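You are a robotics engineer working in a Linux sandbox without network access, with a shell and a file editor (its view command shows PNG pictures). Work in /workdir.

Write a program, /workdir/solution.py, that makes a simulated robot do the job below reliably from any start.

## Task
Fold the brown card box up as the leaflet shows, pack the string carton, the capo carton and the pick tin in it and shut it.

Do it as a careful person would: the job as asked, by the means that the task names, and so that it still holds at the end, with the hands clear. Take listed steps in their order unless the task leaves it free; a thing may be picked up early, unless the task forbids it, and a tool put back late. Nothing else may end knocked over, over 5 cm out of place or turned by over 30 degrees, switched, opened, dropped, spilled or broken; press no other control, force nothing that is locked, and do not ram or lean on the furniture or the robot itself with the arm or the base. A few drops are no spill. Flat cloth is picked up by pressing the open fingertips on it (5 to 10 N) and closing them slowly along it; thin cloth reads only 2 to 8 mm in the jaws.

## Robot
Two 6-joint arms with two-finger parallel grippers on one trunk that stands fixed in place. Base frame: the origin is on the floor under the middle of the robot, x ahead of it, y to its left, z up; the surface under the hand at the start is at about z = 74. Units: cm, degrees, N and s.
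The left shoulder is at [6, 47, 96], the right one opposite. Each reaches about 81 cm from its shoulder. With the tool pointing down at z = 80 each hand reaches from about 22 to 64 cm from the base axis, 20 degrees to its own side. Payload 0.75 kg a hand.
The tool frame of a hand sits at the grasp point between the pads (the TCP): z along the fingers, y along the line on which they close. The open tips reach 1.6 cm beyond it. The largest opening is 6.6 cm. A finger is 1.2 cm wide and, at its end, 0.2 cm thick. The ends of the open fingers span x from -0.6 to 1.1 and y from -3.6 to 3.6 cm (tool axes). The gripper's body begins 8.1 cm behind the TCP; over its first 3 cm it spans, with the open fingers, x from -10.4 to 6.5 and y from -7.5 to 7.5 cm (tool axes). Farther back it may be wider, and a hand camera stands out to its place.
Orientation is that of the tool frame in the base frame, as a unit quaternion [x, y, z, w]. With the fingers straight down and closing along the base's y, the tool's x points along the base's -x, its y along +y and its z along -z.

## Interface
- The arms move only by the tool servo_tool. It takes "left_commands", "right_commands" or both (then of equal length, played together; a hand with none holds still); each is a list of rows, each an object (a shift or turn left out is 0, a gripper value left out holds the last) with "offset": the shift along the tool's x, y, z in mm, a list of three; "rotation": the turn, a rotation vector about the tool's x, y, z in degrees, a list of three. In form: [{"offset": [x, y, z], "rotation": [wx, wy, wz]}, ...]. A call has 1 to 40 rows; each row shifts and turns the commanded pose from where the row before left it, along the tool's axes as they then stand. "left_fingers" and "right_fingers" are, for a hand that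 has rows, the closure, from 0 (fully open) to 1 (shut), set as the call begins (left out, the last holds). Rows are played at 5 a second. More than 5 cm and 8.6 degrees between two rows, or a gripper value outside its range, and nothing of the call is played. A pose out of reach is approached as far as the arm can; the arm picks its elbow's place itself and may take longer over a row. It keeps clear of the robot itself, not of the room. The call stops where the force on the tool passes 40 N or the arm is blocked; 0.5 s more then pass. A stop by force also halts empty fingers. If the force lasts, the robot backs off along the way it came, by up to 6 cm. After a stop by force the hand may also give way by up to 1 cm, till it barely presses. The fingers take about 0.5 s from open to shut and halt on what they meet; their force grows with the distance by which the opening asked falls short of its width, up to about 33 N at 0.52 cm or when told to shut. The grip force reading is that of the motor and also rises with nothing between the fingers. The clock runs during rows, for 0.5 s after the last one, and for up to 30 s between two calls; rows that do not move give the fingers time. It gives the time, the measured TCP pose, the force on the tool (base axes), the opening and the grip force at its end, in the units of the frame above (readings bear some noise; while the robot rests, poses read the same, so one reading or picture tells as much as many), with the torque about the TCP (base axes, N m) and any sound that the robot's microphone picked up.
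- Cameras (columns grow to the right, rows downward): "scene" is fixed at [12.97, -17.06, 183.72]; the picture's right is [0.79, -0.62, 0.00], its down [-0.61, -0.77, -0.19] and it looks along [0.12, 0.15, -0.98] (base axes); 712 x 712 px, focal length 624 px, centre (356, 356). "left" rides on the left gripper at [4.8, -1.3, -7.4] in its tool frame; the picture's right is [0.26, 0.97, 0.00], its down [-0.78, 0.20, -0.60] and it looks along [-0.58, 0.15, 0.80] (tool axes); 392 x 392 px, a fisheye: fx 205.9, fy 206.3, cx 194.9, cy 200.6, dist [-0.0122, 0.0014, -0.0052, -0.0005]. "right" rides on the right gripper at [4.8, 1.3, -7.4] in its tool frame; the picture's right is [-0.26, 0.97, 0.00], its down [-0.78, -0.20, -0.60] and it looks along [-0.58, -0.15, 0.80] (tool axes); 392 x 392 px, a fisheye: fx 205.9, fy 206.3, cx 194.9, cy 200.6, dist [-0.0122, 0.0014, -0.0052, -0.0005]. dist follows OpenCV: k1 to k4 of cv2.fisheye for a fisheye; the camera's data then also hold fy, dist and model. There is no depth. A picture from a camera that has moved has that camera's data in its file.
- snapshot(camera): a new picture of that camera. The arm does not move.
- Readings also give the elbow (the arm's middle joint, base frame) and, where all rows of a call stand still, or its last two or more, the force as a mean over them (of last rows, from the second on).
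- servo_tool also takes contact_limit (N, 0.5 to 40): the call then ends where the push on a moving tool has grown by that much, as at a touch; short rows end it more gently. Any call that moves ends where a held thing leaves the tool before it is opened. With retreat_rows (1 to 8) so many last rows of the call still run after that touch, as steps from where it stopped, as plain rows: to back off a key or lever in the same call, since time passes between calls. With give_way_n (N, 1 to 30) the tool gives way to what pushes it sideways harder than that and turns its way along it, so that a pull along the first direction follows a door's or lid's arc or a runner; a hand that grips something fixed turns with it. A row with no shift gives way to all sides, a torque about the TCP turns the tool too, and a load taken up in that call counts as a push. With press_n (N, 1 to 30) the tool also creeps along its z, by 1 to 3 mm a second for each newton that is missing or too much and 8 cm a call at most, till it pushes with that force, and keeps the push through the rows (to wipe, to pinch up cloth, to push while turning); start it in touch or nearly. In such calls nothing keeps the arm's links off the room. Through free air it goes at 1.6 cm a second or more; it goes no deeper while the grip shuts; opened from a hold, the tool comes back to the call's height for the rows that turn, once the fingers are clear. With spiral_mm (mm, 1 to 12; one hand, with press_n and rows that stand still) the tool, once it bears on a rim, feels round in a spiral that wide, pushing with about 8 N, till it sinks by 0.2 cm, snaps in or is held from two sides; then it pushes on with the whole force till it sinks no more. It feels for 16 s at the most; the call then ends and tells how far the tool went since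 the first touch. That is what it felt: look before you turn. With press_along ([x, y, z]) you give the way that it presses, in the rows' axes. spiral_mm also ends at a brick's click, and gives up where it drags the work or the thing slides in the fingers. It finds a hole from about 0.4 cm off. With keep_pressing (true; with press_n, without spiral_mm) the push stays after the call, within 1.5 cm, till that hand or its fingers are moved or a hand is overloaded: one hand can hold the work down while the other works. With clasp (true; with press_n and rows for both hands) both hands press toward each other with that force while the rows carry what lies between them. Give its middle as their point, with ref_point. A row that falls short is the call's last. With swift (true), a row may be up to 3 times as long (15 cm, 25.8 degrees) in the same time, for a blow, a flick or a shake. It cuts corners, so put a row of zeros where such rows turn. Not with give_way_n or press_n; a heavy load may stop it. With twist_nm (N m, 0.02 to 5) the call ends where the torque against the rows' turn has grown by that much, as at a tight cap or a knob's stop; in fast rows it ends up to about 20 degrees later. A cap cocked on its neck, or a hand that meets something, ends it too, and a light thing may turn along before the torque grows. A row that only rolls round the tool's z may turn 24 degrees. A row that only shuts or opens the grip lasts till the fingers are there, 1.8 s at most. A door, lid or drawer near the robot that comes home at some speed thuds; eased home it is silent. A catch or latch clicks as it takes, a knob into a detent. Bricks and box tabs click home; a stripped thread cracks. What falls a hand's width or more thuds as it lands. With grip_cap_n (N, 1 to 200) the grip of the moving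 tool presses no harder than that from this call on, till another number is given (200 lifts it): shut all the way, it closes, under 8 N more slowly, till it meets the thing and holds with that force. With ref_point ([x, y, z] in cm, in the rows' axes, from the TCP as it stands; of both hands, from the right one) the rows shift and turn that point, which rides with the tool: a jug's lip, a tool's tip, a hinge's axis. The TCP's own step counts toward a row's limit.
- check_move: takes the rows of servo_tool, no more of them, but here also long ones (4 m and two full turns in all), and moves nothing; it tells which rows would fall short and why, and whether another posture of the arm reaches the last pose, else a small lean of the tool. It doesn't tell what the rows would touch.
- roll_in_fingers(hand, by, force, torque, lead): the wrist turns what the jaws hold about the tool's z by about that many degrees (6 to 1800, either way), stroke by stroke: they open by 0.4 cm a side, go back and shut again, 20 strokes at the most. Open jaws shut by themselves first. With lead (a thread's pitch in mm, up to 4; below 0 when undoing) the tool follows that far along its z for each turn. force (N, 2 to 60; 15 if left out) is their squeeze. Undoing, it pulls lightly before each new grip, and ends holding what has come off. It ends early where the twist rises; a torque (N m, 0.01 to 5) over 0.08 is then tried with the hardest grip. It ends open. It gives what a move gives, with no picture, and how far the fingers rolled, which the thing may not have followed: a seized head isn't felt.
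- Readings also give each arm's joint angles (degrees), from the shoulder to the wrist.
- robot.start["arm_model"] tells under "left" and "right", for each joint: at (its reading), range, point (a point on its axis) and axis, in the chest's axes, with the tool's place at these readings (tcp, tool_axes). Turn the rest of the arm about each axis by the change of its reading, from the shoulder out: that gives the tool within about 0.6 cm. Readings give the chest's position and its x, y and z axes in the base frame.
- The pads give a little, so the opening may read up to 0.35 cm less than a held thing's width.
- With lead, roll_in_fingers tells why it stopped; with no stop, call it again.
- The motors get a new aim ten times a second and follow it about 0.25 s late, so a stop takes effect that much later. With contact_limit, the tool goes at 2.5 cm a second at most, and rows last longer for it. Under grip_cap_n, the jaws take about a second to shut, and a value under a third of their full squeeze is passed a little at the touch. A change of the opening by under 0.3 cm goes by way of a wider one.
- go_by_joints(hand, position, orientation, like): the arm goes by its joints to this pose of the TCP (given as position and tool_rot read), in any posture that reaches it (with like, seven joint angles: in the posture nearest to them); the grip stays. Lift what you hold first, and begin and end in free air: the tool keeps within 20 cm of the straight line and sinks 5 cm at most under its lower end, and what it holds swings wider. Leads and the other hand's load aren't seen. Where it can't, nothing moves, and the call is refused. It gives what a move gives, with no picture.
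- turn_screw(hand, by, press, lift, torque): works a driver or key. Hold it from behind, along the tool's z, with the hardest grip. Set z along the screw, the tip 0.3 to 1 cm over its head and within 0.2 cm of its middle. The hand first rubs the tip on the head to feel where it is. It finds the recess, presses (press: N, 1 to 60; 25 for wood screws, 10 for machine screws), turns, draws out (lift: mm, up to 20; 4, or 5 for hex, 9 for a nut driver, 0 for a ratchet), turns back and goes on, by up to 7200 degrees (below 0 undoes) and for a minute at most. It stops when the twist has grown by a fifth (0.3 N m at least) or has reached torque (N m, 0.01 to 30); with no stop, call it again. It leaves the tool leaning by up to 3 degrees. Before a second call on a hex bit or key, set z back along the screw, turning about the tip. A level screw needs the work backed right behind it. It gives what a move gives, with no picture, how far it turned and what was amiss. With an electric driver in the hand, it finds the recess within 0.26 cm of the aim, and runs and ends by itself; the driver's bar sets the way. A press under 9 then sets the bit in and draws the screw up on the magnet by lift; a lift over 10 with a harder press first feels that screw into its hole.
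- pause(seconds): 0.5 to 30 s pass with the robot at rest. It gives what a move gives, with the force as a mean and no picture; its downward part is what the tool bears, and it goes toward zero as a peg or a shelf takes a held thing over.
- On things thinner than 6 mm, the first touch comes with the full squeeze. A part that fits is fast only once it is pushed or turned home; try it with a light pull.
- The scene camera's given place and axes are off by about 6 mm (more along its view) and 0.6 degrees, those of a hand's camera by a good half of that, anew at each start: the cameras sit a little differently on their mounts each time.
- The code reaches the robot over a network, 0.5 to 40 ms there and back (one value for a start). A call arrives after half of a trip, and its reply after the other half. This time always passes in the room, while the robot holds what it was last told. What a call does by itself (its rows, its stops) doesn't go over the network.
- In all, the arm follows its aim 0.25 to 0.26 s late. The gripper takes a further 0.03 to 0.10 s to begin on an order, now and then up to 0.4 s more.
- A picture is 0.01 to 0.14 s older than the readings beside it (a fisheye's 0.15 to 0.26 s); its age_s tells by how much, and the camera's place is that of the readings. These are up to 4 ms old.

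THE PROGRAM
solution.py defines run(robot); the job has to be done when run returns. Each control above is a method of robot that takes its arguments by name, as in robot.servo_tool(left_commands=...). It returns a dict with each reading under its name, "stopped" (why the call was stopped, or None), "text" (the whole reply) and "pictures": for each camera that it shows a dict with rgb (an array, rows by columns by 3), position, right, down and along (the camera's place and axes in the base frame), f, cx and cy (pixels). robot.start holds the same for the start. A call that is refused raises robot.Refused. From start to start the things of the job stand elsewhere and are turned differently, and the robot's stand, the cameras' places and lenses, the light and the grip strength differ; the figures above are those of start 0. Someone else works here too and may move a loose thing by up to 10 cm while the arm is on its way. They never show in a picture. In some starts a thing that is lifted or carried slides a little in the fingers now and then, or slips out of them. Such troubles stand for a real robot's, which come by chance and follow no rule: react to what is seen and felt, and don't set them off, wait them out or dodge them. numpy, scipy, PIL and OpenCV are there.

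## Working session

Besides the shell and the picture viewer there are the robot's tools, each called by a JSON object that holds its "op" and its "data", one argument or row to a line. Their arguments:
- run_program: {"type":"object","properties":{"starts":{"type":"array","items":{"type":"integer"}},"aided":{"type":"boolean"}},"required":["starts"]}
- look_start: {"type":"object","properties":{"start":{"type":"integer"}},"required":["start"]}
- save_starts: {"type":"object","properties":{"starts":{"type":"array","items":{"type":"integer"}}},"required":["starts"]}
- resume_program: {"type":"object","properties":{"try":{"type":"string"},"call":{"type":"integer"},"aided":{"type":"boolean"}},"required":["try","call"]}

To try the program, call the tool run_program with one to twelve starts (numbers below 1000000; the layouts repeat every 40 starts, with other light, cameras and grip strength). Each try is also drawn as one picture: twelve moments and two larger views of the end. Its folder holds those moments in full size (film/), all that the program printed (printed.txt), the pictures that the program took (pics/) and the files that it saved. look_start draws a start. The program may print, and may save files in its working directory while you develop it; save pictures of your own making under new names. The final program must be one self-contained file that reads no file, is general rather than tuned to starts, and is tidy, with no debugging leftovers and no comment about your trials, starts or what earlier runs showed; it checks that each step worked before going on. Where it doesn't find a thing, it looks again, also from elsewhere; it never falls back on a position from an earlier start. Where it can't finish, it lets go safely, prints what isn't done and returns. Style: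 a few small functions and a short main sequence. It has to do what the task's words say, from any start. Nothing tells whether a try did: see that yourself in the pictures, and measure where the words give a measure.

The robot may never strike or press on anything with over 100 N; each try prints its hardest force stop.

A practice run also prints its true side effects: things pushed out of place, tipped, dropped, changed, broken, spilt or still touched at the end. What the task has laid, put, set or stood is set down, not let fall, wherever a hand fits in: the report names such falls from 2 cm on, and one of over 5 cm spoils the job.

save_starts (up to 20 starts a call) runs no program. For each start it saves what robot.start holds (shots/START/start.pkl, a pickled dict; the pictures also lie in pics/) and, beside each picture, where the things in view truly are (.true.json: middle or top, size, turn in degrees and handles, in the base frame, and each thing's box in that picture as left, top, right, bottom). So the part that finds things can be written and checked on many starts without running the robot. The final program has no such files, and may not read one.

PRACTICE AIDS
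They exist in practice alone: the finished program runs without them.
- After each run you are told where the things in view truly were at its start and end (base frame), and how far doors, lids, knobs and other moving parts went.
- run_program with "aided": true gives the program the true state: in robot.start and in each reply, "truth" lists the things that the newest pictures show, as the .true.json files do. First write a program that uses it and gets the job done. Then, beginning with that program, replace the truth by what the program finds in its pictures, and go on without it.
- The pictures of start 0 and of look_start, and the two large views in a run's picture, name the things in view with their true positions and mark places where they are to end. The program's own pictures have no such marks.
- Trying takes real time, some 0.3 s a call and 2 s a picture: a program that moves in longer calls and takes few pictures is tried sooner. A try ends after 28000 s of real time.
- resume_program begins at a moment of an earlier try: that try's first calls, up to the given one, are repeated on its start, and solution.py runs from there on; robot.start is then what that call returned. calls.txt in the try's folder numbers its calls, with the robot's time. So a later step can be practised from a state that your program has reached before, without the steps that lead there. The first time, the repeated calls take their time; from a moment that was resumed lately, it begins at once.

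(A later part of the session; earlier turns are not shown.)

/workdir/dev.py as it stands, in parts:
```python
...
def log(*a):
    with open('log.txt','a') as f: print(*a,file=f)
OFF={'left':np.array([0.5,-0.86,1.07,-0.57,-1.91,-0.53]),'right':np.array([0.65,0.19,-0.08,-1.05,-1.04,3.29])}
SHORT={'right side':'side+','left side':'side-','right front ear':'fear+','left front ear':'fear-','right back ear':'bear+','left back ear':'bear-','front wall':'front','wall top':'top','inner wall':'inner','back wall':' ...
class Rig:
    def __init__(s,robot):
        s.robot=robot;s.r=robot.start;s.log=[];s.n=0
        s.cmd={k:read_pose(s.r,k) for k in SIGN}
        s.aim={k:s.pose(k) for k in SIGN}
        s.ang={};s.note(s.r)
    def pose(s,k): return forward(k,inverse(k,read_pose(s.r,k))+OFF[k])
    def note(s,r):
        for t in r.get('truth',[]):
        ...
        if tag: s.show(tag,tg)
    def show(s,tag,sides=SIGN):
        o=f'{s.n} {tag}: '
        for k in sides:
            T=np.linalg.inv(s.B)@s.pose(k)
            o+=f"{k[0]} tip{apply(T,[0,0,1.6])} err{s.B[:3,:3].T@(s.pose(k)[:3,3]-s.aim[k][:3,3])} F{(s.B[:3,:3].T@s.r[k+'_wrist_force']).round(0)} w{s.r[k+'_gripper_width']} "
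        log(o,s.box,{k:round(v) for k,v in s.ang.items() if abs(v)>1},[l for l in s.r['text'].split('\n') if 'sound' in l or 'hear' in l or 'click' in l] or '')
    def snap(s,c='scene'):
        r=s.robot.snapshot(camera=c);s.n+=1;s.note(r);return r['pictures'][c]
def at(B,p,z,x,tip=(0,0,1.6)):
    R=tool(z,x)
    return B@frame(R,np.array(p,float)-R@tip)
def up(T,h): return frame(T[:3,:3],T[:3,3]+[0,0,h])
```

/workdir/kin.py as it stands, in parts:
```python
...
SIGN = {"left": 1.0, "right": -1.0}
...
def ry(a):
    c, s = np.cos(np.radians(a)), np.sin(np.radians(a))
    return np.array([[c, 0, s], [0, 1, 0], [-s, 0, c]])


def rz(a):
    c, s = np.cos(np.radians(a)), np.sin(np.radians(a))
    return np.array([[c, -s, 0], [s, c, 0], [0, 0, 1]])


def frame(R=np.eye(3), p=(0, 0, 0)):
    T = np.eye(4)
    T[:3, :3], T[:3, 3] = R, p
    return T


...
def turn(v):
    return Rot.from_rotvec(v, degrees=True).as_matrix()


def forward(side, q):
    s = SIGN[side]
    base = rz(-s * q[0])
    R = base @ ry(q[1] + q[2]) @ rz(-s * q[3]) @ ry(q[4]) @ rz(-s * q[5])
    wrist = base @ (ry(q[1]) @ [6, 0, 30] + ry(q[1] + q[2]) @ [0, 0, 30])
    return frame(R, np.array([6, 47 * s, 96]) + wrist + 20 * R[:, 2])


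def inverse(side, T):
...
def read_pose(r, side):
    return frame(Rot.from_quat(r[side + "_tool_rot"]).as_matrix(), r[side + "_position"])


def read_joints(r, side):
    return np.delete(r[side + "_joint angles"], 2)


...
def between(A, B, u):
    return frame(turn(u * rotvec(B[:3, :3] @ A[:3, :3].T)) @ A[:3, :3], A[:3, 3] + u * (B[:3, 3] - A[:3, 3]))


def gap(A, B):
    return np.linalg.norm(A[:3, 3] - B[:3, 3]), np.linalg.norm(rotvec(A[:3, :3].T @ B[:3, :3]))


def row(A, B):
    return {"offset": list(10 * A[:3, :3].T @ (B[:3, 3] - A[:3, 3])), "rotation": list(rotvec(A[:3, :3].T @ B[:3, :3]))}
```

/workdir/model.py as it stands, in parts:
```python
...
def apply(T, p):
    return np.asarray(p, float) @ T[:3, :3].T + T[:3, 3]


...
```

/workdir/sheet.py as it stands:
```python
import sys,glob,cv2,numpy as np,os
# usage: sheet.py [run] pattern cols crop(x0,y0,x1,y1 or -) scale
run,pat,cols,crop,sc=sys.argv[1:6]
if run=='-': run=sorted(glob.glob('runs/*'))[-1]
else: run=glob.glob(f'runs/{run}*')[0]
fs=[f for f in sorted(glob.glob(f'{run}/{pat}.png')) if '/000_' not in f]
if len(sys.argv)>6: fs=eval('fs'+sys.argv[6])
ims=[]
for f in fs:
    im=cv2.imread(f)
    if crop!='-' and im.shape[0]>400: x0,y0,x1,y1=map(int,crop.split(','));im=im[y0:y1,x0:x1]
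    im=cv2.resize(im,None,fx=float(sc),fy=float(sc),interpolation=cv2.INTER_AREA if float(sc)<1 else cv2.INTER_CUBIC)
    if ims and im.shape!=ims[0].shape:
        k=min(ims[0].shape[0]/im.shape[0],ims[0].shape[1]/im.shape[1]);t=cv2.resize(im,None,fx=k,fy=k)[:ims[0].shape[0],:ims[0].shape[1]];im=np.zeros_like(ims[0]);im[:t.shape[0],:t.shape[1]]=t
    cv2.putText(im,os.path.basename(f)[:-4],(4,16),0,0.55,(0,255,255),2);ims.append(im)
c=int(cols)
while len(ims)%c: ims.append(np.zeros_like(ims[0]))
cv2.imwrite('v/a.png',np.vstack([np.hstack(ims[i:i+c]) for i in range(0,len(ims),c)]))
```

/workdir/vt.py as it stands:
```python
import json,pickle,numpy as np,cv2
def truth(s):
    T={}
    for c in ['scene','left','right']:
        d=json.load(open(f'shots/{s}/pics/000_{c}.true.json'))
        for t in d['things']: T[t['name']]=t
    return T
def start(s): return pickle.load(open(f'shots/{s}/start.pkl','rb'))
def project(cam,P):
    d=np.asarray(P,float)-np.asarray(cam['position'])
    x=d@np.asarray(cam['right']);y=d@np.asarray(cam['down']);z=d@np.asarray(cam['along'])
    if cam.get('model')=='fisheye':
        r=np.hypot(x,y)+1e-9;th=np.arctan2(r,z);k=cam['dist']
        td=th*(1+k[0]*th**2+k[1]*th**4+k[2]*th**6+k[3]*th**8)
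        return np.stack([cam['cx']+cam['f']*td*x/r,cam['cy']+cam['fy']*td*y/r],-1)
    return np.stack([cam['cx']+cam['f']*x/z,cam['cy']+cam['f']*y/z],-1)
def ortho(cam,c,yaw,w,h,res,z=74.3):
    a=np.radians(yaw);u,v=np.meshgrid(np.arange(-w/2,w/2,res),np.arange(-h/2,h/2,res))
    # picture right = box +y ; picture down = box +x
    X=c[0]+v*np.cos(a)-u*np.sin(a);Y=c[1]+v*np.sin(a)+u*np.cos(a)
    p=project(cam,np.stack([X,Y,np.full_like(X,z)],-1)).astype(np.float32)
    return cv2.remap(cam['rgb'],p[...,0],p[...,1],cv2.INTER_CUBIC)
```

```bash
cd /workdir; d=$(ls -d runs/* | tail -1); cat $d/log.txt; cat > t6.py <<'E'
from kin import *
import pickle,glob
np.set_printoptions(precision=2,suppress=True,linewidth=200)
L=pickle.load(open(glob.glob('runs/006*/log.pkl')[0],'rb'))
n=len(L)//5
for side in SIGN:
  for b in range(5):
    E=np.array([read_joints(e['r'],side)-inverse(side,e['cmd'][side]) for e in L[b*n:(b+1)*n]])
    print(side,b,*[f'J{j+1} '+' '.join(f'{v:.1f}' for v in E[1+7*j:8+7*j,j])+' |' for j in range(3)],*[f'J{j+4} '+' '.join(f'{v:.1f}' for v in E[22+5*j:27+5*j,j+3])+' |' for j in range(3)])
E
python3 t6.py
```

```text
left 0 J1 -0.3 0.2 0.1 0.3 0.2 0.3 -0.3 | J2 -0.4 0.1 0.6 1.0 0.9 0.9 -0.2 | J3 -0.4 0.1 0.4 0.6 0.6 0.6 -0.2 | J4 1.0 1.0 1.5 1.1 0.7 | J5 -0.4 -0.0 0.2 -0.2 -0.4 | J6 -0.6 0.4 -0.1 -0.2 -0.9 |
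left 1 J1 -0.2 0.3 0.1 0.1 0.1 0.3 -0.2 | J2 0.2 0.7 1.2 1.6 1.5 1.6 -0.1 | J3 -0.6 -0.1 0.4 0.6 0.3 -0.1 0.0 | J4 0.2 1.0 0.9 1.4 0.4 | J5 0.2 0.2 0.3 0.6 0.0 | J6 -0.4 0.2 0.5 0.1 -0.6 |
left 2 J1 -0.3 0.2 0.1 0.0 0.0 0.1 -0.2 | J2 0.2 0.8 1.3 1.8 1.8 1.7 0.1 | J3 -0.3 0.3 0.6 0.3 0.5 0.4 -0.3 | J4 0.2 1.0 0.8 0.9 0.1 | J5 -0.1 0.7 0.9 0.4 -0.3 | J6 -0.2 0.3 0.3 0.3 -0.3 |
left 3 J1 -0.5 0.1 0.1 -0.0 0.1 -0.2 -0.5 | J2 -0.2 0.3 0.7 0.7 0.8 0.7 -0.5 | J3 -0.2 0.3 0.8 0.6 1.0 1.0 -0.1 | J4 0.6 1.3 1.1 1.5 0.8 | J5 -0.2 0.2 0.1 0.4 -0.2 | J6 -1.0 0.1 0.0 0.1 -0.9 |
left 4 J1 -0.3 0.1 0.2 -0.1 -0.0 -0.1 -0.3 | J2 0.9 1.6 2.0 2.8 2.6 2.3 0.6 | J3 -0.8 -0.2 -0.1 -0.1 -0.6 -0.0 -1.5 | J4 0.2 1.0 0.5 1.0 0.6 | J5 0.5 1.4 1.4 1.2 0.2 | J6 -0.2 0.6 0.3 0.7 0.1 |
right 0 J1 -0.4 0.1 0.3 0.2 0.3 0.3 -0.4 | J2 0.2 0.8 1.3 1.2 1.2 1.2 -0.1 | J3 0.3 0.8 0.8 1.0 0.9 0.9 0.0 | J4 1.6 1.9 2.2 2.0 1.9 | J5 -0.3 0.2 0.1 0.4 -0.2 | J6 -1.5 -0.4 -1.1 -0.8 -1.1 |
right 1 J1 -0.1 0.3 0.1 0.2 0.3 0.2 -0.4 | J2 0.2 0.8 1.2 1.9 1.9 2.0 0.4 | J3 -0.1 0.4 0.5 0.3 0.6 0.7 -0.1 | J4 1.4 1.6 1.9 1.7 1.3 | J5 0.3 0.5 0.3 0.3 -0.4 | J6 -1.0 -0.1 -0.3 -0.4 -1.0 |
right 2 J1 -0.2 0.3 0.1 0.1 0.0 0.2 -0.4 | J2 0.0 0.6 1.1 2.1 2.3 2.1 0.5 | J3 0.3 0.7 1.1 1.2 1.1 1.1 -0.1 | J4 1.8 2.0 2.3 2.0 1.1 | J5 -0.0 0.4 0.2 0.7 -0.4 | J6 -0.7 -0.4 -0.4 -0.1 -1.1 |
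right 3 J1 -1.0 -0.5 -0.4 -0.3 -0.3 -0.2 -1.1 | J2 -0.0 0.6 1.1 1.3 1.4 1.0 0.1 | J3 0.1 0.6 1.0 0.9 1.2 1.0 -0.1 | J4 1.5 2.1 1.8 2.0 1.6 | J5 -0.3 0.0 0.1 0.5 -0.2 | J6 -1.7 -0.7 -1.0 -1.1 -1.4 |
right 4 J1 -0.4 0.1 0.2 0.1 0.1 0.1 -0.3 | J2 0.7 1.4 1.9 2.9 3.5 3.0 0.8 | J3 -0.2 -0.1 -0.1 0.7 0.6 0.2 0.1 | J4 1.0 1.9 1.5 1.6 1.1 | J5 0.2 0.7 0.3 0.8 0.6 | J6 -0.1 0.3 0.2 0.3 -0.2 |cat: runs/006_start21/log.txt: No such file or directory
```

```bash
cd /workdir; cat > t7.py <<'E'
from kin import *
import pickle,glob
from vt import start
from scipy.optimize import least_squares
np.set_printoptions(precision=2,suppress=True,linewidth=200)
def grav(side,q):
    T=forward(side,q);s=SIGN[side];b=rz(-s*q[0]);el=ry(q[1])@[6,0,30];fo=ry(q[1]+q[2])@[0,0,30];h=b.T@T[:3,:3]@[-1,0,8]
    t5=0.8*h[0];t3=t5+1.15*fo[0];t2=t3+2.0*el[0]
    ax5=(b.T@T[:3,:3]@rz(s*q[5]))[:,1];ax4=-s*fo/30
    w=np.cross(h,[0,0,-.8])
    return np.array([0,t2,t3,w@ax4,w@ax5,0])/10
st=start(21)
for side in SIGN:
  Ls=[pickle.load(open(glob.glob(f'runs/{r}*/log.pkl')[0],'rb')) for r in ('006',)]
  T0=read_pose(st,side)
  G=[[grav(side,read_joints(e['r'],side)) for e in L] for L in Ls]
  Q=[[inverse(side,read_pose(e['r'],side)) for e in L] for L in Ls]
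  def res(v,raw=False):
    D=T0@frame(turn(v[:3]),v[3:6])@np.linalg.inv(T0);out=[];cart=[]
    for L,g_,q_ in zip(Ls,G,Q):
      prev=None
      for e,g,q in zip(L,g_,q_):
        qc=inverse(side,D@e['cmd'][side]);c=qc+v[6:12]*g;f=v[12:18]+v[18:24]*np.abs(g)
        if prev is not None:
            p=np.clip(prev,c-f,c+f);out.append(q-p)
            if raw: cart.append(forward(side,q)[:3,3]-forward(side,p)[:3,3])
        prev=q
    if raw: return np.array(out),np.array(cart),D@T0
    return np.r_[np.ravel(out)/.2,v[:24]/2]
  v=np.zeros(24);v[12:18]=.4
  r=least_squares(res,v,loss='soft_l1',max_nfev=15)
  o,c,C0=res(r.x,True)
  print(side,'init',r.x[:6],'sag',r.x[6:12],'f0',r.x[12:18],'f1',r.x[18:24],'\n rms',o.std(0),c.std(0),'C0',Rot.from_matrix(C0[:3,:3]).as_quat()*100,C0[:3,3],'T0',st[side+'_tool_rot'],T0[:3,3])
print([G[0][i] for i in (0,50,100,150,200)])
E
python3 t7.py
```

```text
left init [ 0.52 -0.81 -0.13 -0.24 -0.03 -0.74] sag [-0.    0.11  0.28 -0.22 -0.52 -0.  ] f0 [0.18 0.22 0.85 0.18 0.18 0.28] f1 [ 0.    0.07 -0.11 -1.54 -0.16  0.  ] 
 rms [0.09 0.12 0.25 0.2  0.28 0.2 ] [0.08 0.08 0.14] C0 [  0.09 100.    -0.06  -0.39] [ 43.93  30.16 100.3 ] T0 [0.002, 1.0, 0.004, -0.011] [43.68 30.2  99.57]
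right init [-1.15 -0.83 -0.04 -0.12  0.11 -1.14] sag [ 0.    0.15  0.26  0.37 -0.23 -0.  ] f0 [0.28 0.13 0.28 0.05 0.17 0.22] f1 [-0.    0.08  0.05 -0.33  0.02  0.  ] 
 rms [0.09 0.14 0.25 0.19 0.26 0.21] [0.08 0.08 0.14] C0 [ -0.23 100.     0.11   0.02] [34.28 -8.22 97.94] T0 [-0.002, 1.0, -0.009, -0.007] [34.15 -8.35 96.8 ]
[array([ 0.  ,  5.43,  3.18, -0.01,  0.23,  0.  ]), array([ 0.  ,  8.07,  3.6 , -0.01,  0.28,  0.  ]), array([ 0.  ,  8.94,  3.82, -0.07,  0.4 ,  0.  ]), array([ 0.  ,  3.61,  3.4 , -0.02,  0.18,  0.  ]), array([ 0.  ,  9.54,  3.87, -0.08,  0.42,  0.  ])]
```

```bash
cd /workdir; python3 - <<'E'
s=open('dev.py').read()
a=s.index('class Rig:');b=s.index('    def show(')
new='''def load(side,q):
    upper,fore=(ry(q[1])@[6,0,30])[0],30*np.sin(np.radians(q[1]+q[2]))
    hand=(rz(SIGN[side]*q[0])@forward(side,q)[:3,2])[0]*6.4
    return np.array([0,hand+1.15*fore+2*upper,hand+1.15*fore,0,0,0])/10
SAG=np.array([0,.13,.27,0,0,0]);F0=np.array([.22,.18,.3,.15,.17,.25]);F1=np.array([0,.075,.045,0,0,0])
class Rig:
    def __init__(s,robot):
        s.robot=robot;s.r=robot.start;s.log=[];s.n=0
        s.cmd={};s.aim={};s.q={};s.dir={};s.bias={}
        for k in SIGN: s.rebase(k)
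        s.ang={};s.note(s.r)
    def rebase(s,k):
        q=inverse(k,read_pose(s.r,k));s.q[k]=q;s.dir[k]=np.zeros(6);s.bias[k]=np.zeros(6)
        s.cmd[k]=forward(k,q-SAG*load(k,q));s.aim[k]=s.pose(k)
    def pose(s,k): return forward(k,inverse(k,read_pose(s.r,k))+OFF[k])
    def note(s,r):
        for t in r.get('truth',[]):
            n=t['name'][15:]
            if n in SHORT: s.ang[SHORT[n]]=t['now']
            if t['name']=='brown card box': s.B=frame(rz(t['yaw']),[*t['centre'][:2],74.14]);s.box=(t['centre'],t['yaw'],t['tilt'])
    def command(s,k,q):
        s.dir[k]=np.clip(s.dir[k]+(q-s.q[k])/0.1,-1,1);s.q[k]=q;g=load(k,q)
        C=forward(k,q-SAG*g+(F0+F1*np.abs(g))*s.dir[k]+s.bias[k]);r=row(s.cmd[k],C);s.cmd[k]=C
        return r
    def send(s,rows,**kw):
        n=len(next(iter(rows.values())))
        for i in range(0,n,40):
            s.r=s.robot.servo_tool(**{k+'_commands':v[i:i+40] for k,v in rows.items()},**kw);s.n+=1
            s.note(s.r)
            if s.r['stopped']:
                log('STOP',s.r['stopped'])
                for k in rows: s.rebase(k)
                break
        s.log.append({'cmd':dict(s.cmd),'aim':dict(s.aim),'r':s.r})
    def settle(s,*sides,tol=0.12,tag=''):
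        for it in range(3):
            rows={}
            for k in sides:
                d,a=gap(s.pose(k),s.aim[k])
                if d>tol or a>0.8:
                    q=s.q[k];m=inverse(k,read_pose(s.r,k));s.bias[k]=s.bias[k]+0.8*(q-m);s.q[k]=m
                    rows[k]=[s.command(k,q),row(np.eye(4),np.eye(4))]
            if not rows: break
            s.send(rows)
        if tag: s.show(tag+f' settled {it}',sides)
    def go(s,left=None,right=None,step=3,still=0,tag='',**kw):
        tg={k:(v if isinstance(v,list) else [v]) for k,v in (('left',left),('right',right)) if v is not None}
        rows={k:[] for k in tg}
        for i in range(max(map(len,tg.values()))):
            to={k:v[min(i,len(v)-1)] for k,v in tg.items()}
            n=max(1,*(int(np.ceil(max(gap(s.aim[k],T)[0]/step,gap(s.aim[k],T)[1]/min(6,step*4)))) for k,T in to.items()))
            for k,T in to.items():
                for j in range(1,n+1):
                    q=inverse(k,between(s.aim[k],T,j/n))
                    if q[2]<15: log('stretch',k,q)
                    rows[k].append(s.command(k,q-OFF[k]))
                s.aim[k]=T
        for k in rows: rows[k]+=[row(np.eye(4),np.eye(4))]*still
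        s.send(rows,**kw)
        if tag: s.show(tag,tg)
'''
s=s[:a]+new+s[b:]
s+='''
def about(B,point,axis,a):
    R=turn(a*np.array(axis,float));c=np.array(point,float)
    return B@frame(R,c-R@c)@np.linalg.inv(B)
'''
open('dev.py','w').write(s)
E
cat > e5.py <<'E'
def run(robot):
    g=Rig(robot);B=g.B
    g.go(right=frame(rz(30)@ry(170),[30,-25,95]))
    for sx in (-1,1):
        zl=[0,0.25,-0.97];xl=[0,-1,0]
        P=at(B,[sx*12.4,-2,0.2],zl,xl)
        g.go(left=up(P,8),left_fingers=0,tag='above');g.snap('left')
        g.go(left=up(P,1.2),step=1,tag='near');g.settle('left',tag='near')
        for d in (0.5,0,-0.5,-1): g.go(left=up(P,d),step=.5,tag=f'down {d}')
        g.snap('left')
        P=up(P,-1)
        g.go(left=P,still=8,left_fingers=1,grip_cap_n=8,tag='shut');g.snap('left')
        for a in (5,10,15,20,25,30):
            g.go(left=about(B,[sx*9.65,0,-1],[0,-sx,0],a)@P,step=.5,tag=f'roll {a}')
        g.snap('left');g.snap()
        g.go(left=g.aim['left'],still=3,left_fingers=0,tag='open')
        g.go(left=up(g.aim['left'],10),tag='up')
        g.go(left=g.aim['left'],still=20,tag='wait');g.snap()
        B=g.B
    pickle.dump(g.log,open('log.pkl','wb'))
E
cat kin.py model.py dev.py e5.py > solution.py
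```

```text
(no output)
```

{"op": "run_program", "data": {
  "starts": [21],
  "aided": true
}}

```text
start 21: the program ran to its end; ended at 70 s after 50 calls; force stops 1, the hardest at 40 N; side effects: none; picture: runs/007_start21/film.png
truly, at the start (base frame, cm): brown card box middle [40.1, 16.6, 74.1], turned 164.0 degrees; string carton middle [37.9, -32.8, 74.8], turned -96.0 degrees; brown card box inside top [40.0, 16.4, 74.3], turned 164.0 degrees; capo carton middle [52.4, -17.4, 74.8], turned -3.0 degrees; pick tin middle [42.3, 43.7, 74.8], turned 119.0 degrees; brown card box lid middle [33.8, -4.7, 74.1], turned to 0.0 degrees (shut 90.0, open 0.0); brown card box lid flap middle [30.9, -14.6, 74.1], turned to 0.0 degrees (shut 90.0, open 0.0); brown card box left lid wing middle [44.6, -8.2, 74.1], turned to 0.0 degrees (shut 90.0, open 0.0); brown card box wall top middle [44.1, 30.3, 74.1], turned to -0.0 degrees (shut 90.0, open 0.0); brown card box front wall middle [43.2, 27.4, 74.1], turned to -0.0 degrees (shut 90.0, open 0.0); brown card box inner wall middle [44.9, 33.1, 74.1], turned to -0.0 degrees (shut 90.0, open 0.0); brown card box right lid wing middle [22.9, -1.8, 74.1], turned to 0.0 degrees (shut 90.0, open 0.0); brown card box back wall middle [36.9, 5.7, 74.1], turned to -0.0 degrees (shut 90.0, open 0.0); brown card box right front ear middle [31.4, 30.8, 74.1], turned to -0.0 degrees (shut 90.0, open 0.0); brown card box left front ear middle [55.0, 23.9, 74.1], turned to -0.0 degrees (shut 90.0, open 0.0); brown card box left back ear middle [48.7, 2.3, 74.1], turned to 0.0 degrees (shut 90.0, open 0.0)
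truly, at the end (base frame, cm): brown card box middle [41.6, 15.3, 74.1], turned 165.0 degrees; string carton middle [37.9, -32.8, 74.8], turned -96.0 degrees; brown card box inside top [41.5, 15.1, 74.3], turned 165.0 degrees; capo carton middle [52.4, -17.4, 74.8], turned -3.0 degrees; pick tin middle [42.3, 43.7, 74.8], turned 119.0 degrees; brown card box right side middle [29.7, 18.4, 74.2], turned to 0.9 degrees (shut 90.0, open 0.0); brown card box right front ear middle [32.5, 29.3, 74.2], turned to 0.3 degrees (shut 90.0, open 0.0); brown card box front wall middle [44.4, 26.3, 74.2], turned to 0.4 degrees (shut 90.0, open 0.0); brown card box right back ear middle [26.9, 7.5, 74.2], turned to 0.7 degrees (shut 90.0, open 0.0); brown card box wall top middle [45.2, 29.2, 74.2], turned to -0.1 degrees (shut 90.0, open 0.0); brown card box back wall middle [38.7, 4.3, 74.2], turned to 0.0 degrees (shut 90.0, open 0.0); brown card box inner wall middle [45.9, 32.0, 74.2], turned to -0.0 degrees (shut 90.0, open 0.0); brown card box lid flap middle [33.4, -16.1, 74.2], turned to 0.0 degrees (shut 90.0, open 0.0); brown card box left side middle [53.5, 12.2, 74.2], turned to 0.3 degrees (shut 90.0, open 0.0); brown card box left front ear middle [56.3, 23.1, 74.2], turned to 0.2 degrees (shut 90.0, open 0.0); brown card box right lid wing middle [25.0, -3.6, 74.2], turned to 0.2 degrees (shut 90.0, open 0.0)
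truly, parts that move: brown card box lid turns from 90 (shut) to 0 (open) degrees: 0 at the start, -0.1 to 0 on the way, -0 at the end; brown card box lid flap turns from 90 (shut) to 0 (open) degrees: 0 at the start, 0 to 0 on the way, 0 at the end; brown card box left lid wing turns from 90 (shut) to 0 (open) degrees: 0 at the start, 0 to 0.1 on the way, 0.1 at the end; brown card box wall top turns from 90 (shut) to 0 (open) degrees: -0 at the start, -0.1 to -0 on the way, -0.1 at the end; brown card box front wall turns from 90 (shut) to 0 (open) degrees: -0 at the start, -0 to 0.4 on the way, 0.4 at the end; brown card box inner wall turns from 90 (shut) to 0 (open) degrees: -0 at the start, -0 to -0 on the way, -0 at the end; brown card box right lid wing turns from 90 (shut) to 0 (open) degrees: 0 at the start, 0 to 0.2 on the way, 0.2 at the end; brown card box back wall turns from 90 (shut) to 0 (open) degrees: -0 at the start, -0 to 0.1 on the way, 0 at the end
```

```bash
cd /workdir; d=$(ls -d runs/* | tail -1); cat $d/log.txt; python3 sheet.py - 'pics/*[te]' 4 130,80,522,472 1
```

```text
2 above: l tip[-12.18  -2.06   7.83] err[ 0.2  -0.05 -0.37] F[13. -3.  1.] w6.59  ([40.1, 16.6, 74.1], 164.0, 0) {} 
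4 near: l tip[-12.23  -1.99   1.08] err[ 0.17  0.02 -0.32] F[-1. -0.  2.] w6.59  ([40.1, 16.6, 74.1], 164.0, 0) {} 
7 near settled 2: l tip[-12.25  -2.05   1.18] err[ 0.15 -0.05 -0.22] F[-9.  3. -3.] w6.59  ([40.1, 16.6, 74.1], 164.0, 0) {} 
8 down 0.5: l tip[-12.1   -2.03   0.7 ] err[ 0.29 -0.03 -0.  ] F[ 6. -1.  6.] w6.59  ([40.1, 16.6, 74.1], 164.0, 0) {} 
9 down 0: l tip[-12.11  -2.04   0.67] err[ 0.28 -0.05  0.46] F[ 9. -3. 11.] w6.59  ([40.1, 16.6, 74.1], 164.0, 0) {} 
10 down -0.5: l tip[-12.19  -2.06   0.69] err[-0.04  0.06  0.99] F[16. -5. 17.] w6.59  ([40.3, 16.4, 74.1], 164.0, 0) {} 
11 down -1: l tip[-12.23  -2.12   0.71] err[-0.31  0.13  1.5 ] F[ 8. -3. 20.] w6.59  ([40.5, 16.2, 74.1], 164.0, 0) {} 
13 shut: l tip[-9.89 -2.22  0.72] err[-0.49  0.53  1.51] F[12. -2. 16.] w1.77  ([42.8, 15.2, 74.1], 163.0, 0) {} 
15 roll 5: l tip[-8.93 -2.28  0.73] err[-0.31  0.51  1.28] F[-6.  3.  6.] w0.03  ([43.5, 15.1, 74.1], 162.0, 0) {} 
16 roll 10: l tip[-8.88 -2.27  0.7 ] err[-0.31  0.52  1.02] F[-8.  2.  3.] w0.03  ([43.5, 15.1, 74.1], 162.0, 0) {} 
17 roll 15: l tip[-8.85 -2.29  0.71] err[-0.35  0.5   0.79] F[-9.  3.  1.] w0.03  ([43.5, 15.1, 74.1], 162.0, 0) {} 
18 roll 20: l tip[-8.87 -2.29  0.73] err[-0.34  0.43  0.59] F[-9.  3. -2.] w0.03  ([43.4, 15.2, 74.1], 162.0, 0) {} 
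19 roll 25: l tip[-8.73 -2.39  0.74] err[-0.29  0.23  0.39] F[-9.  2. -3.] w0.03  ([43.4, 15.3, 74.1], 162.0, 0) {} 
20 roll 30: l tip[-8.61 -2.55  0.73] err[-0.19  0.12  0.18] F[-8.  2. -3.] w0.03  ([43.3, 15.3, 74.1], 162.0, 0) {} 
23 open: l tip[-11.15  -2.45   2.47] err[-1.38  0.06  1.88] F[-1. -0.  7.] w6.41  ([42.1, 15.5, 74.1], 164.0, 0) {} 
24 up: l tip[-10.13  -2.28  10.39] err[ 0.02  0.06 -0.16] F[ 1. -1. -4.] w6.61  ([41.7, 15.6, 74.2], 165.0, 0) {} 
25 wait: l tip[-10.23  -2.24  10.6 ] err[-0.07  0.1   0.05] F[-0.  0. -4.] w6.61  ([41.7, 15.6, 74.2], 165.0, 0) {} 
27 above: l tip[12.15 -1.81  8.19] err[-0.25  0.19 -0.01] F[-6.  2. -3.] w6.61  ([41.7, 15.6, 74.2], 165.0, 0) {} 
29 near: l tip[12.35 -1.82  1.37] err[-0.05  0.17 -0.03] F[-3.  0.  2.] w6.61  ([41.7, 15.6, 74.2], 165.0, 0) {} 
31 near settled 2: l tip[12.31 -1.96  1.45] err[-0.08  0.04  0.05] F[-5.  2. -4.] w6.61  ([41.7, 15.6, 74.2], 165.0, 0) {} 
32 down 0.5: l tip[12.37 -2.03  0.72] err[-0.02 -0.04  0.01] F[0. 1. 2.] w6.61  ([41.7, 15.6, 74.2], 165.0, 0) {} 
33 down 0: l tip[12.37 -2.1   0.57] err[-0.02 -0.1   0.36] F[ 5. -3. 14.] w6.52  ([41.7, 15.6, 74.1], 165.0, 0) {} 
34 down -0.5: l tip[12.29 -2.14  0.55] err[-0.12 -0.05  0.85] F[12. -6. 25.] w6.42  ([41.7, 15.5, 74.1], 165.0, 0) {} 
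STOP stopped in row 1 (left hand): the force on the tool passed its limit at 40 N (the readings are from after the stop); the commanded pose is now the measured one
35 down -1: l tip[12.34 -2.14  0.51] err[0. 0. 0.] F[1. 0. 3.] w6.58  ([41.9, 15.3, 74.1], 165.0, 0) {} 
37 shut: l tip[11.95 -2.14  0.5 ] err[-0.68  0.08  1.3 ] F[ 14. -10.  31.] w5.69  ([41.9, 15.3, 74.1], 165.0, 0) {} 
39 roll 5: l tip[11.91 -2.1   0.76] err[-0.69  0.12  1.32] F[11. -7. 29.] w5.67  ([41.9, 15.3, 74.1], 165.0, 0) {'side+': 6} 
40 roll 10: l tip[11.84 -2.1   1.  ] err[-0.71  0.11  1.33] F[11. -6. 29.] w5.66  ([41.9, 15.3, 74.1], 165.0, 0) {'side+': 11} 
41 roll 15: l tip[11.09 -2.06  1.11] err[-1.38  0.14  1.21] F[ 2. -2. 20.] w4.17  ([41.9, 15.3, 74.1], 165.0, 0) {} 
42 roll 20: l tip[10.39 -1.99  1.04] err[-1.41  0.06  0.93] F[-3. -0. 14.] w2.57  ([41.4, 15.6, 74.1], 165.0, 0) {} 
43 roll 25: l tip[ 9.64 -2.07  0.86] err[-0.84 -0.13  0.53] F[ 2. -0.  6.] w0.75  ([40.3, 16.2, 74.1], 166.0, 0) {} 
44 roll 30: l tip[ 9.33 -2.27  0.67] err[-0.31 -0.22  0.12] F[ 4. -1.  8.] w0.0  ([39.7, 16.6, 74.1], 168.0, 0) {} 
47 open: l tip[11.68 -2.26  2.24] err[-0.1   0.26  1.68] F[ 8. -2. 24.] w6.19  ([41.5, 15.3, 74.1], 166.0, 0) {} 
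48 up: l tip[12.14 -2.57 10.35] err[ 0.22 -0.25 -0.2 ] F[ 1. -0. -4.] w6.57  ([41.6, 15.3, 74.1], 165.0, 0) {} 
49 wait: l tip[12.06 -2.57 10.52] err[ 0.15 -0.24 -0.03] F[ 0.  0. -4.] w6.57  ([41.6, 15.3, 74.1], 165.0, 0) {} 
```

View /workdir/v/a.png

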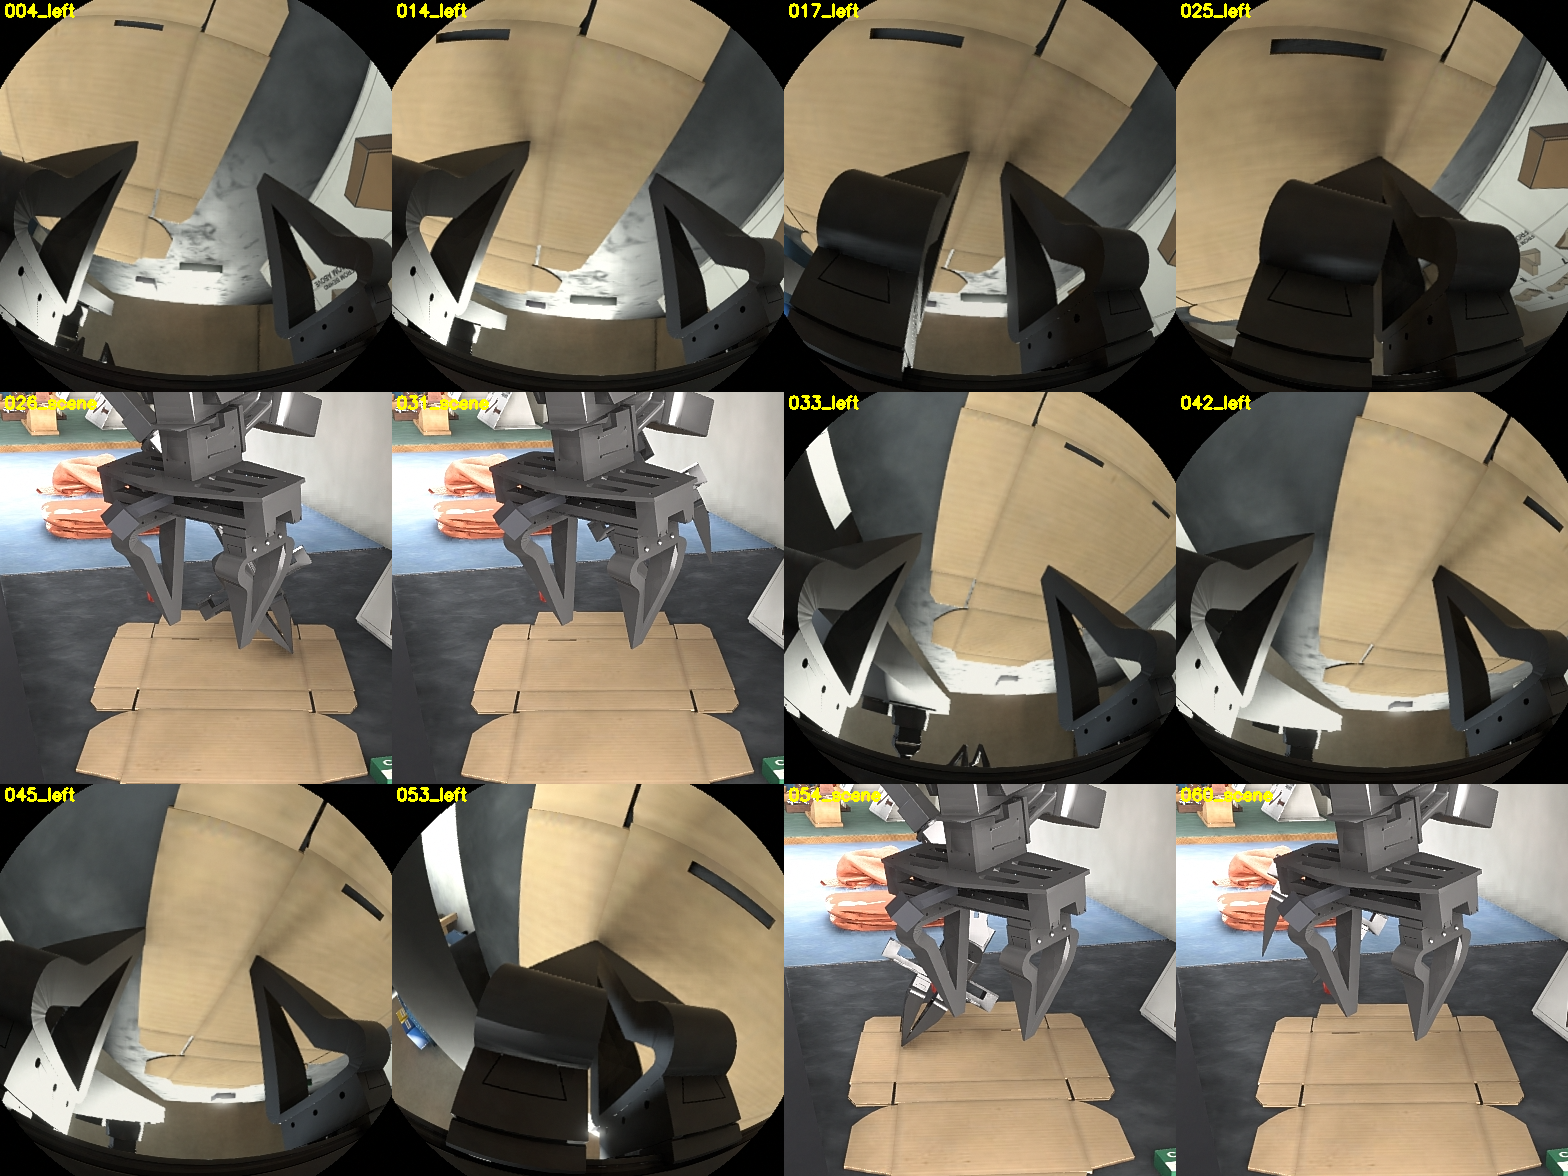

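```bash
cd /workdir; cat > t8.py <<'E'
from vt import *
def ray(s,u,v):
    c=start(s)['pictures']['scene'];d=c['along']+c['right']*(u-c['cx'])/c['f']+c['down']*(v-c['cy'])/c['f'];return c['position'],d/np.linalg.norm(d)
def tri(R):
    A=sum(np.eye(3)-np.outer(d,d) for p,d in R);b=sum((np.eye(3)-np.outer(d,d))@p for p,d in R);return np.linalg.solve(A,b)
print(tri([ray(13,501,272),ray(18,540,272),ray(12,661,512),ray(14,583,214)]))
for s,u,v,z in ((13,296,638,83.3),(13,296,660,79),(4,159,215,74),(4,431,216,74),(4,127,35,100.5),(4,442,37,100.5)):
    p,d=ray(s,u,v);print(p+d*(z-p[2])/d[2])
E
python3 t8.py
cat > e6.py <<'E'
def run(robot):
    g=Rig(robot);B=g.B
    H=at(B,[-3,0,0.14],[-0.2,-0.6,-0.75],[0,1,0])
    g.go(right=up(H,6),right_fingers=1)
    g.go(right=up(H,-1.2),step=1,tag='hold');B=g.B
    for lean,inter,rise in ((25,0.6,0.25),(35,0.6,0.25),(15,0.6,0.25),(25,1.2,0.25)):
        z=[-np.sin(np.radians(lean)),0,-np.cos(np.radians(lean))]
        L=lambda x,h:at(g.B,[x,-3,h],z,[0,-1,0],(0,-3.3,1.6))
        g.go(left=L(16,6),left_fingers=0)
        g.go(left=L(16,1.2),step=1);g.settle('left')
        g.go(left=L(16,-0.2),step=.5,tag=f'lean {lean} down')
        h=apply(np.linalg.inv(g.B)@g.pose('left'),[0,-3.3,1.6]);log('touch',h);h=h[2]
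        g.go(left=L(15-inter,h-.2),step=.3,tag='in');g.snap('left')
        for i in range(1,7):
            g.go(left=L(15-inter-0.1*i,h-.2+rise*i),step=.3,tag=f'up {i}')
        g.snap('left')
        if g.ang['side+']>8: break
        g.go(left=up(g.aim['left'],4))
    for x,h in ((13,1.8),(12,2.5),(11,3)):
        g.go(left=L(x,h),step=.5,tag=f'push {x}')
    g.snap('left')
    pickle.dump(g.log,open('log.pkl','wb'))
E
cat kin.py model.py dev.py e6.py > solution.py
```

```text
[ 17.93710118 -59.71341514  82.81126956]
[17.97547756 60.71959721 83.3       ]
[17.56463984 61.94609988 79.        ]
[62.84203511 31.00632414 74.        ]
[ 59.2531386  -11.40029925  74.        ]
[ 77.48839857  29.63663832 100.5       ]
[ 73.79945645 -12.34041489 100.5       ]
```

{"op": "run_program", "data": {
  "starts": [21],
  "aided": true
}}

```text
start 21: the program crashed; ended at 40 s after 37 calls; force stops 0; side effects: order box is still touched; picture: runs/008_start21/film.png
truly, at the start (base frame, cm): brown card box middle [40.1, 16.6, 74.1], turned 164.0 degrees; string carton middle [37.9, -32.8, 74.8], turned -96.0 degrees; brown card box inside top [40.0, 16.4, 74.3], turned 164.0 degrees; capo carton middle [52.4, -17.4, 74.8], turned -3.0 degrees; pick tin middle [42.3, 43.7, 74.8], turned 119.0 degrees; brown card box lid middle [33.8, -4.7, 74.1], turned to 0.0 degrees (shut 90.0, open 0.0); brown card box lid flap middle [30.9, -14.6, 74.1], turned to 0.0 degrees (shut 90.0, open 0.0); brown card box left lid wing middle [44.6, -8.2, 74.1], turned to 0.0 degrees (shut 90.0, open 0.0); brown card box wall top middle [44.1, 30.3, 74.1], turned to -0.0 degrees (shut 90.0, open 0.0); brown card box front wall middle [43.2, 27.4, 74.1], turned to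 -0.0 degrees (shut 90.0, open 0.0); brown card box inner wall middle [44.9, 33.1, 74.1], turned to -0.0 degrees (shut 90.0, open 0.0); brown card box right lid wing middle [22.9, -1.8, 74.1], turned to 0.0 degrees (shut 90.0, open 0.0); brown card box back wall middle [36.9, 5.7, 74.1], turned to -0.0 degrees (shut 90.0, open 0.0); brown card box right front ear middle [31.4, 30.8, 74.1], turned to -0.0 degrees (shut 90.0, open 0.0); brown card box left front ear middle [55.0, 23.9, 74.1], turned to -0.0 degrees (shut 90.0, open 0.0); brown card box left back ear middle [48.7, 2.3, 74.1], turned to 0.0 degrees (shut 90.0, open 0.0)
truly, at the end (base frame, cm): brown card box middle [40.3, 16.9, 74.1], turned 164.0 degrees; string carton middle [37.9, -32.8, 74.8], turned -96.0 degrees; brown card box inside top [40.2, 16.7, 74.3], turned 164.0 degrees; capo carton middle [52.4, -17.4, 74.8], turned -3.0 degrees; pick tin middle [42.3, 43.7, 74.8], turned 119.0 degrees; brown card box left side middle [52.1, 13.4, 74.1], turned to 0.0 degrees (shut 90.0, open 0.0); brown card box back wall middle [37.1, 6.0, 74.1], turned to 0.0 degrees (shut 90.0, open 0.0); brown card box right front ear middle [31.6, 31.1, 74.2], turned to -0.0 degrees (shut 90.0, open 0.0); brown card box front wall middle [43.5, 27.7, 74.1], turned to -0.0 degrees (shut 90.0, open 0.0); brown card box left back ear middle [48.9, 2.6, 74.2], turned to 0.0 degrees (shut 90.0, open 0.0); brown card box right side middle [28.5, 20.3, 74.1], turned to 0.0 degrees (shut 90.0, open 0.0); brown card box wall top middle [44.3, 30.6, 74.2], turned to -0.0 degrees (shut 90.0, open 0.0); brown card box left front ear middle [55.3, 24.2, 74.2], turned to -0.0 degrees (shut 90.0, open 0.0); brown card box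 inner wall middle [45.1, 33.4, 74.2], turned to -0.0 degrees (shut 90.0, open 0.0); brown card box right back ear middle [25.3, 9.5, 74.2], turned to 0.0 degrees (shut 90.0, open 0.0); brown card box lid middle [34.1, -4.4, 74.1], turned to -0.0 degrees (shut 90.0, open 0.0)
truly, parts that move: brown card box lid turns from 90 (shut) to 0 (open) degrees: 0 at the start, 0 to 0 on the way, -0 at the end; brown card box lid flap turns from 90 (shut) to 0 (open) degrees: 0 at the start, 0 to 0 on the way, 0 at the end; brown card box left lid wing turns from 90 (shut) to 0 (open) degrees: 0 at the start, 0 to 0 on the way, 0 at the end; brown card box wall top turns from 90 (shut) to 0 (open) degrees: -0 at the start, -0 to -0 on the way, -0 at the end; brown card box front wall turns from 90 (shut) to 0 (open) degrees: -0 at the start, -0 to -0 on the way, -0 at the end; brown card box inner wall turns from 90 (shut) to 0 (open) degrees: -0 at the start, -0 to -0 on the way, -0 at the end; brown card box right lid wing turns from 90 (shut) to 0 (open) degrees: 0 at the start, 0 to 0 on the way, 0 at the end; brown card box back wall turns from 90 (shut) to 0 (open) degrees: -0 at the start, -0 to -0 on the way, 0 at the end
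Traceback (most recent call last):
  File "solution.py", line 250, in run
    g.go(left=L(16,1.2),step=1);g.settle('left')
                                ~~~~~~~~^^^^^^^^
  File "solution.py", line 208, in settle
    s.send(rows)
    ~~~~~~^^^^^^
  File "solution.py", line 192, in send
    s.r=s.robot.servo_tool(**{k+'_commands':v[i:i+40] for k,v in rows.items()},**kw);s.n+=1
        ~~~~~~~~~~~~~~~~~~^^^^^^^^^^^^^^^^^^^^^^^^^^^^^^^^^^^^^^^^^^^^^^^^^^^^^^^^^^
Refused: row 1 steps farther than a row can; nothing moved
```

```bash
cd /workdir; d=$(ls -d runs/* | tail -1); cat $d/log.txt
```

```text
2 hold: r tip[-2.81  0.31  0.71] err[0.15 0.09 1.77] F[ 5. 17.  7.] w0.0  ([40.2, 16.8, 74.1], 164.0, 0) {} 
8 lean 25 down: l tip[12.99 -2.83  3.33] err[-0.02  0.17  2.13] F[-4.  1.  6.] w6.59  ([40.2, 16.8, 74.1], 164.0, 0) {} 
touch [15.98 -2.81  1.93]
9 in: l tip[11.34 -3.07  5.  ] err[-0.05 -0.04  1.87] F[ 2.  0. -4.] w6.59  ([40.2, 16.8, 74.1], 164.0, 0) {} 
11 up 1: l tip[11.16 -3.12  5.28] err[-0.13 -0.08  1.9 ] F[ 1. -0. -5.] w6.59  ([40.2, 16.8, 74.1], 164.0, 0) {} 
12 up 2: l tip[10.96 -3.13  5.48] err[-0.23 -0.09  1.85] F[ 1.  0. -5.] w6.59  ([40.2, 16.8, 74.1], 164.0, 0) {} 
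13 up 3: l tip[10.86 -3.25  5.75] err[-0.24 -0.21  1.87] F[ 0. -1. -5.] w6.59  ([40.2, 16.8, 74.1], 164.0, 0) {} 
14 up 4: l tip[10.76 -3.24  6.05] err[-0.24 -0.21  1.91] F[ 2.  1. -5.] w6.59  ([40.2, 16.8, 74.1], 164.0, 0) {} 
15 up 5: l tip[10.57 -3.5   6.27] err[-0.32 -0.44  1.89] F[-0. -2. -3.] w6.59  ([40.2, 16.8, 74.1], 164.0, 0) {} 
16 up 6: l tip[10.53 -3.37  6.5 ] err[-0.35 -0.34  1.86] F[ 1. -1. -4.] w6.59  ([40.3, 16.8, 74.1], 164.0, 0) {} 
24 lean 35 down: l tip[13.74 -1.98  6.39] err[0.43 0.96 4.71] F[ 1. -0.  0.] w6.59  ([40.3, 16.8, 74.1], 164.0, 0) {} 
touch [16.46 -2.01  4.53]
25 in: l tip[ 8.82 -1.9  12.65] err[-2.68  1.19  6.26] F[ 1. -1. -6.] w6.59  ([40.3, 16.8, 74.1], 164.0, 0) {} 
27 up 1: l tip[ 8.65 -1.93 12.91] err[-2.73  1.16  6.25] F[ 1. -1. -5.] w6.59  ([40.3, 16.8, 74.1], 164.0, 0) {} 
28 up 2: l tip[ 8.41 -2.01 13.25] err[-2.87  1.09  6.33] F[ 1. -1. -4.] w6.59  ([40.3, 16.8, 74.1], 164.0, 0) {} 
29 up 3: l tip[ 8.2  -1.98 13.59] err[-2.94  1.04  6.41] F[ 1. -1. -4.] w6.59  ([40.3, 16.9, 74.1], 164.0, 0) {} 
30 up 4: l tip[ 7.96 -2.05 13.92] err[-3.09  1.08  6.48] F[-0. -0. -5.] w6.59  ([40.3, 16.9, 74.1], 164.0, 0) {} 
31 up 5: l tip[ 7.63 -2.15 14.36] err[-3.31  1.    6.66] F[ 2. -0. -6.] w6.59  ([40.3, 16.9, 74.1], 164.0, 0) {} 
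32 up 6: l tip[ 7.46 -2.13 14.72] err[-3.38  1.02  6.76] F[ 2. -1. -4.] w6.59  ([40.3, 16.9, 74.1], 164.0, 0) {} 
```

```bash
cd /workdir
python3 - <<'E'
from vt import *
from kin import *
st=start(21)
for side,uvs in (('left',[(136,142),(137,158),(262,174),(258,190)]),):
  c=st['pictures'][side];T=read_pose(st,side)
  for u,v in uvs:
    x,y=(u-c['cx'])/c['f'],(v-c['cy'])/c['fy'];th=np.hypot(x,y);d=np.sin(th)*(x/th*c['right']+y/th*c['down'])+np.cos(th)*c['along']
    d=T[:3,:3].T@d;o=T[:3,:3].T@(c['position']-T[:3,3]);print((o+d*(1.6-o[2])/d[2]).round(2))
E
cat > e6.py <<'E'
def run(robot):
    g=Rig(robot);B=g.B
    H=at(B,[7,4,0.14],[-0.2,-0.6,-0.75],[0,1,0])
    g.go(right=up(H,6),right_fingers=1)
    g.go(right=up(H,-1.2),step=1,tag='hold');B=g.B
    for lean,inter,rise in ((45,0.6,0.25),(30,0.6,0.25),(55,0.6,0.25),(20,0.6,0.25)):
        z=[0,np.sin(np.radians(lean)),-np.cos(np.radians(lean))]
        L=lambda y,h:at(g.B,[12,y,h],z,[1,0,0],(0,3.3,1.6))
        g.go(left=L(-15.3,6),left_fingers=0)
        g.go(left=L(-15.3,1.2),step=1);g.settle('left')
        g.go(left=L(-15.3,-0.4),step=.5,tag=f'lean {lean} down')
        h=apply(np.linalg.inv(g.B)@g.pose('left'),[0,3.3,1.6]);log('touch',h);h=h[2]
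        g.go(left=L(-14.3+inter,h-.3),step=.3,tag='in');g.snap('left')
        for i in range(1,7):
            g.go(left=L(-14.3+inter+0.1*i,h-.3+rise*i),step=.3,tag=f'up {i}')
        g.snap('left')
        if g.ang['fear+']>8: break
        g.go(left=up(g.aim['left'],4))
    for y,h in ((-12,1.5),(-11,2),(-10,2.5),(-9,3),(-8,3),(-7,3),(-6,3)):
        g.go(left=L(y,h),step=.5,tag=f'push {y}');g.snap('left')
        g.go(left=[L(-12.5,min(h,1.5))],step=1,still=3,tag=f'back')
    g.snap('left')
    pickle.dump(g.log,open('log.pkl','wb'))
E
sed -i 's/s.bias\[k\]=s.bias\[k\]+0.8\*(q-m)/s.bias[k]=s.bias[k]+np.clip(0.8*(q-m),-1,1)/' dev.py
cat kin.py model.py dev.py e6.py > solution.py
```

```text
[ 0.98 -3.11  1.6 ]
[ 0.14 -2.95  1.6 ]
[0.91 3.45 1.6 ]
[-0.08  3.66  1.6 ]
```

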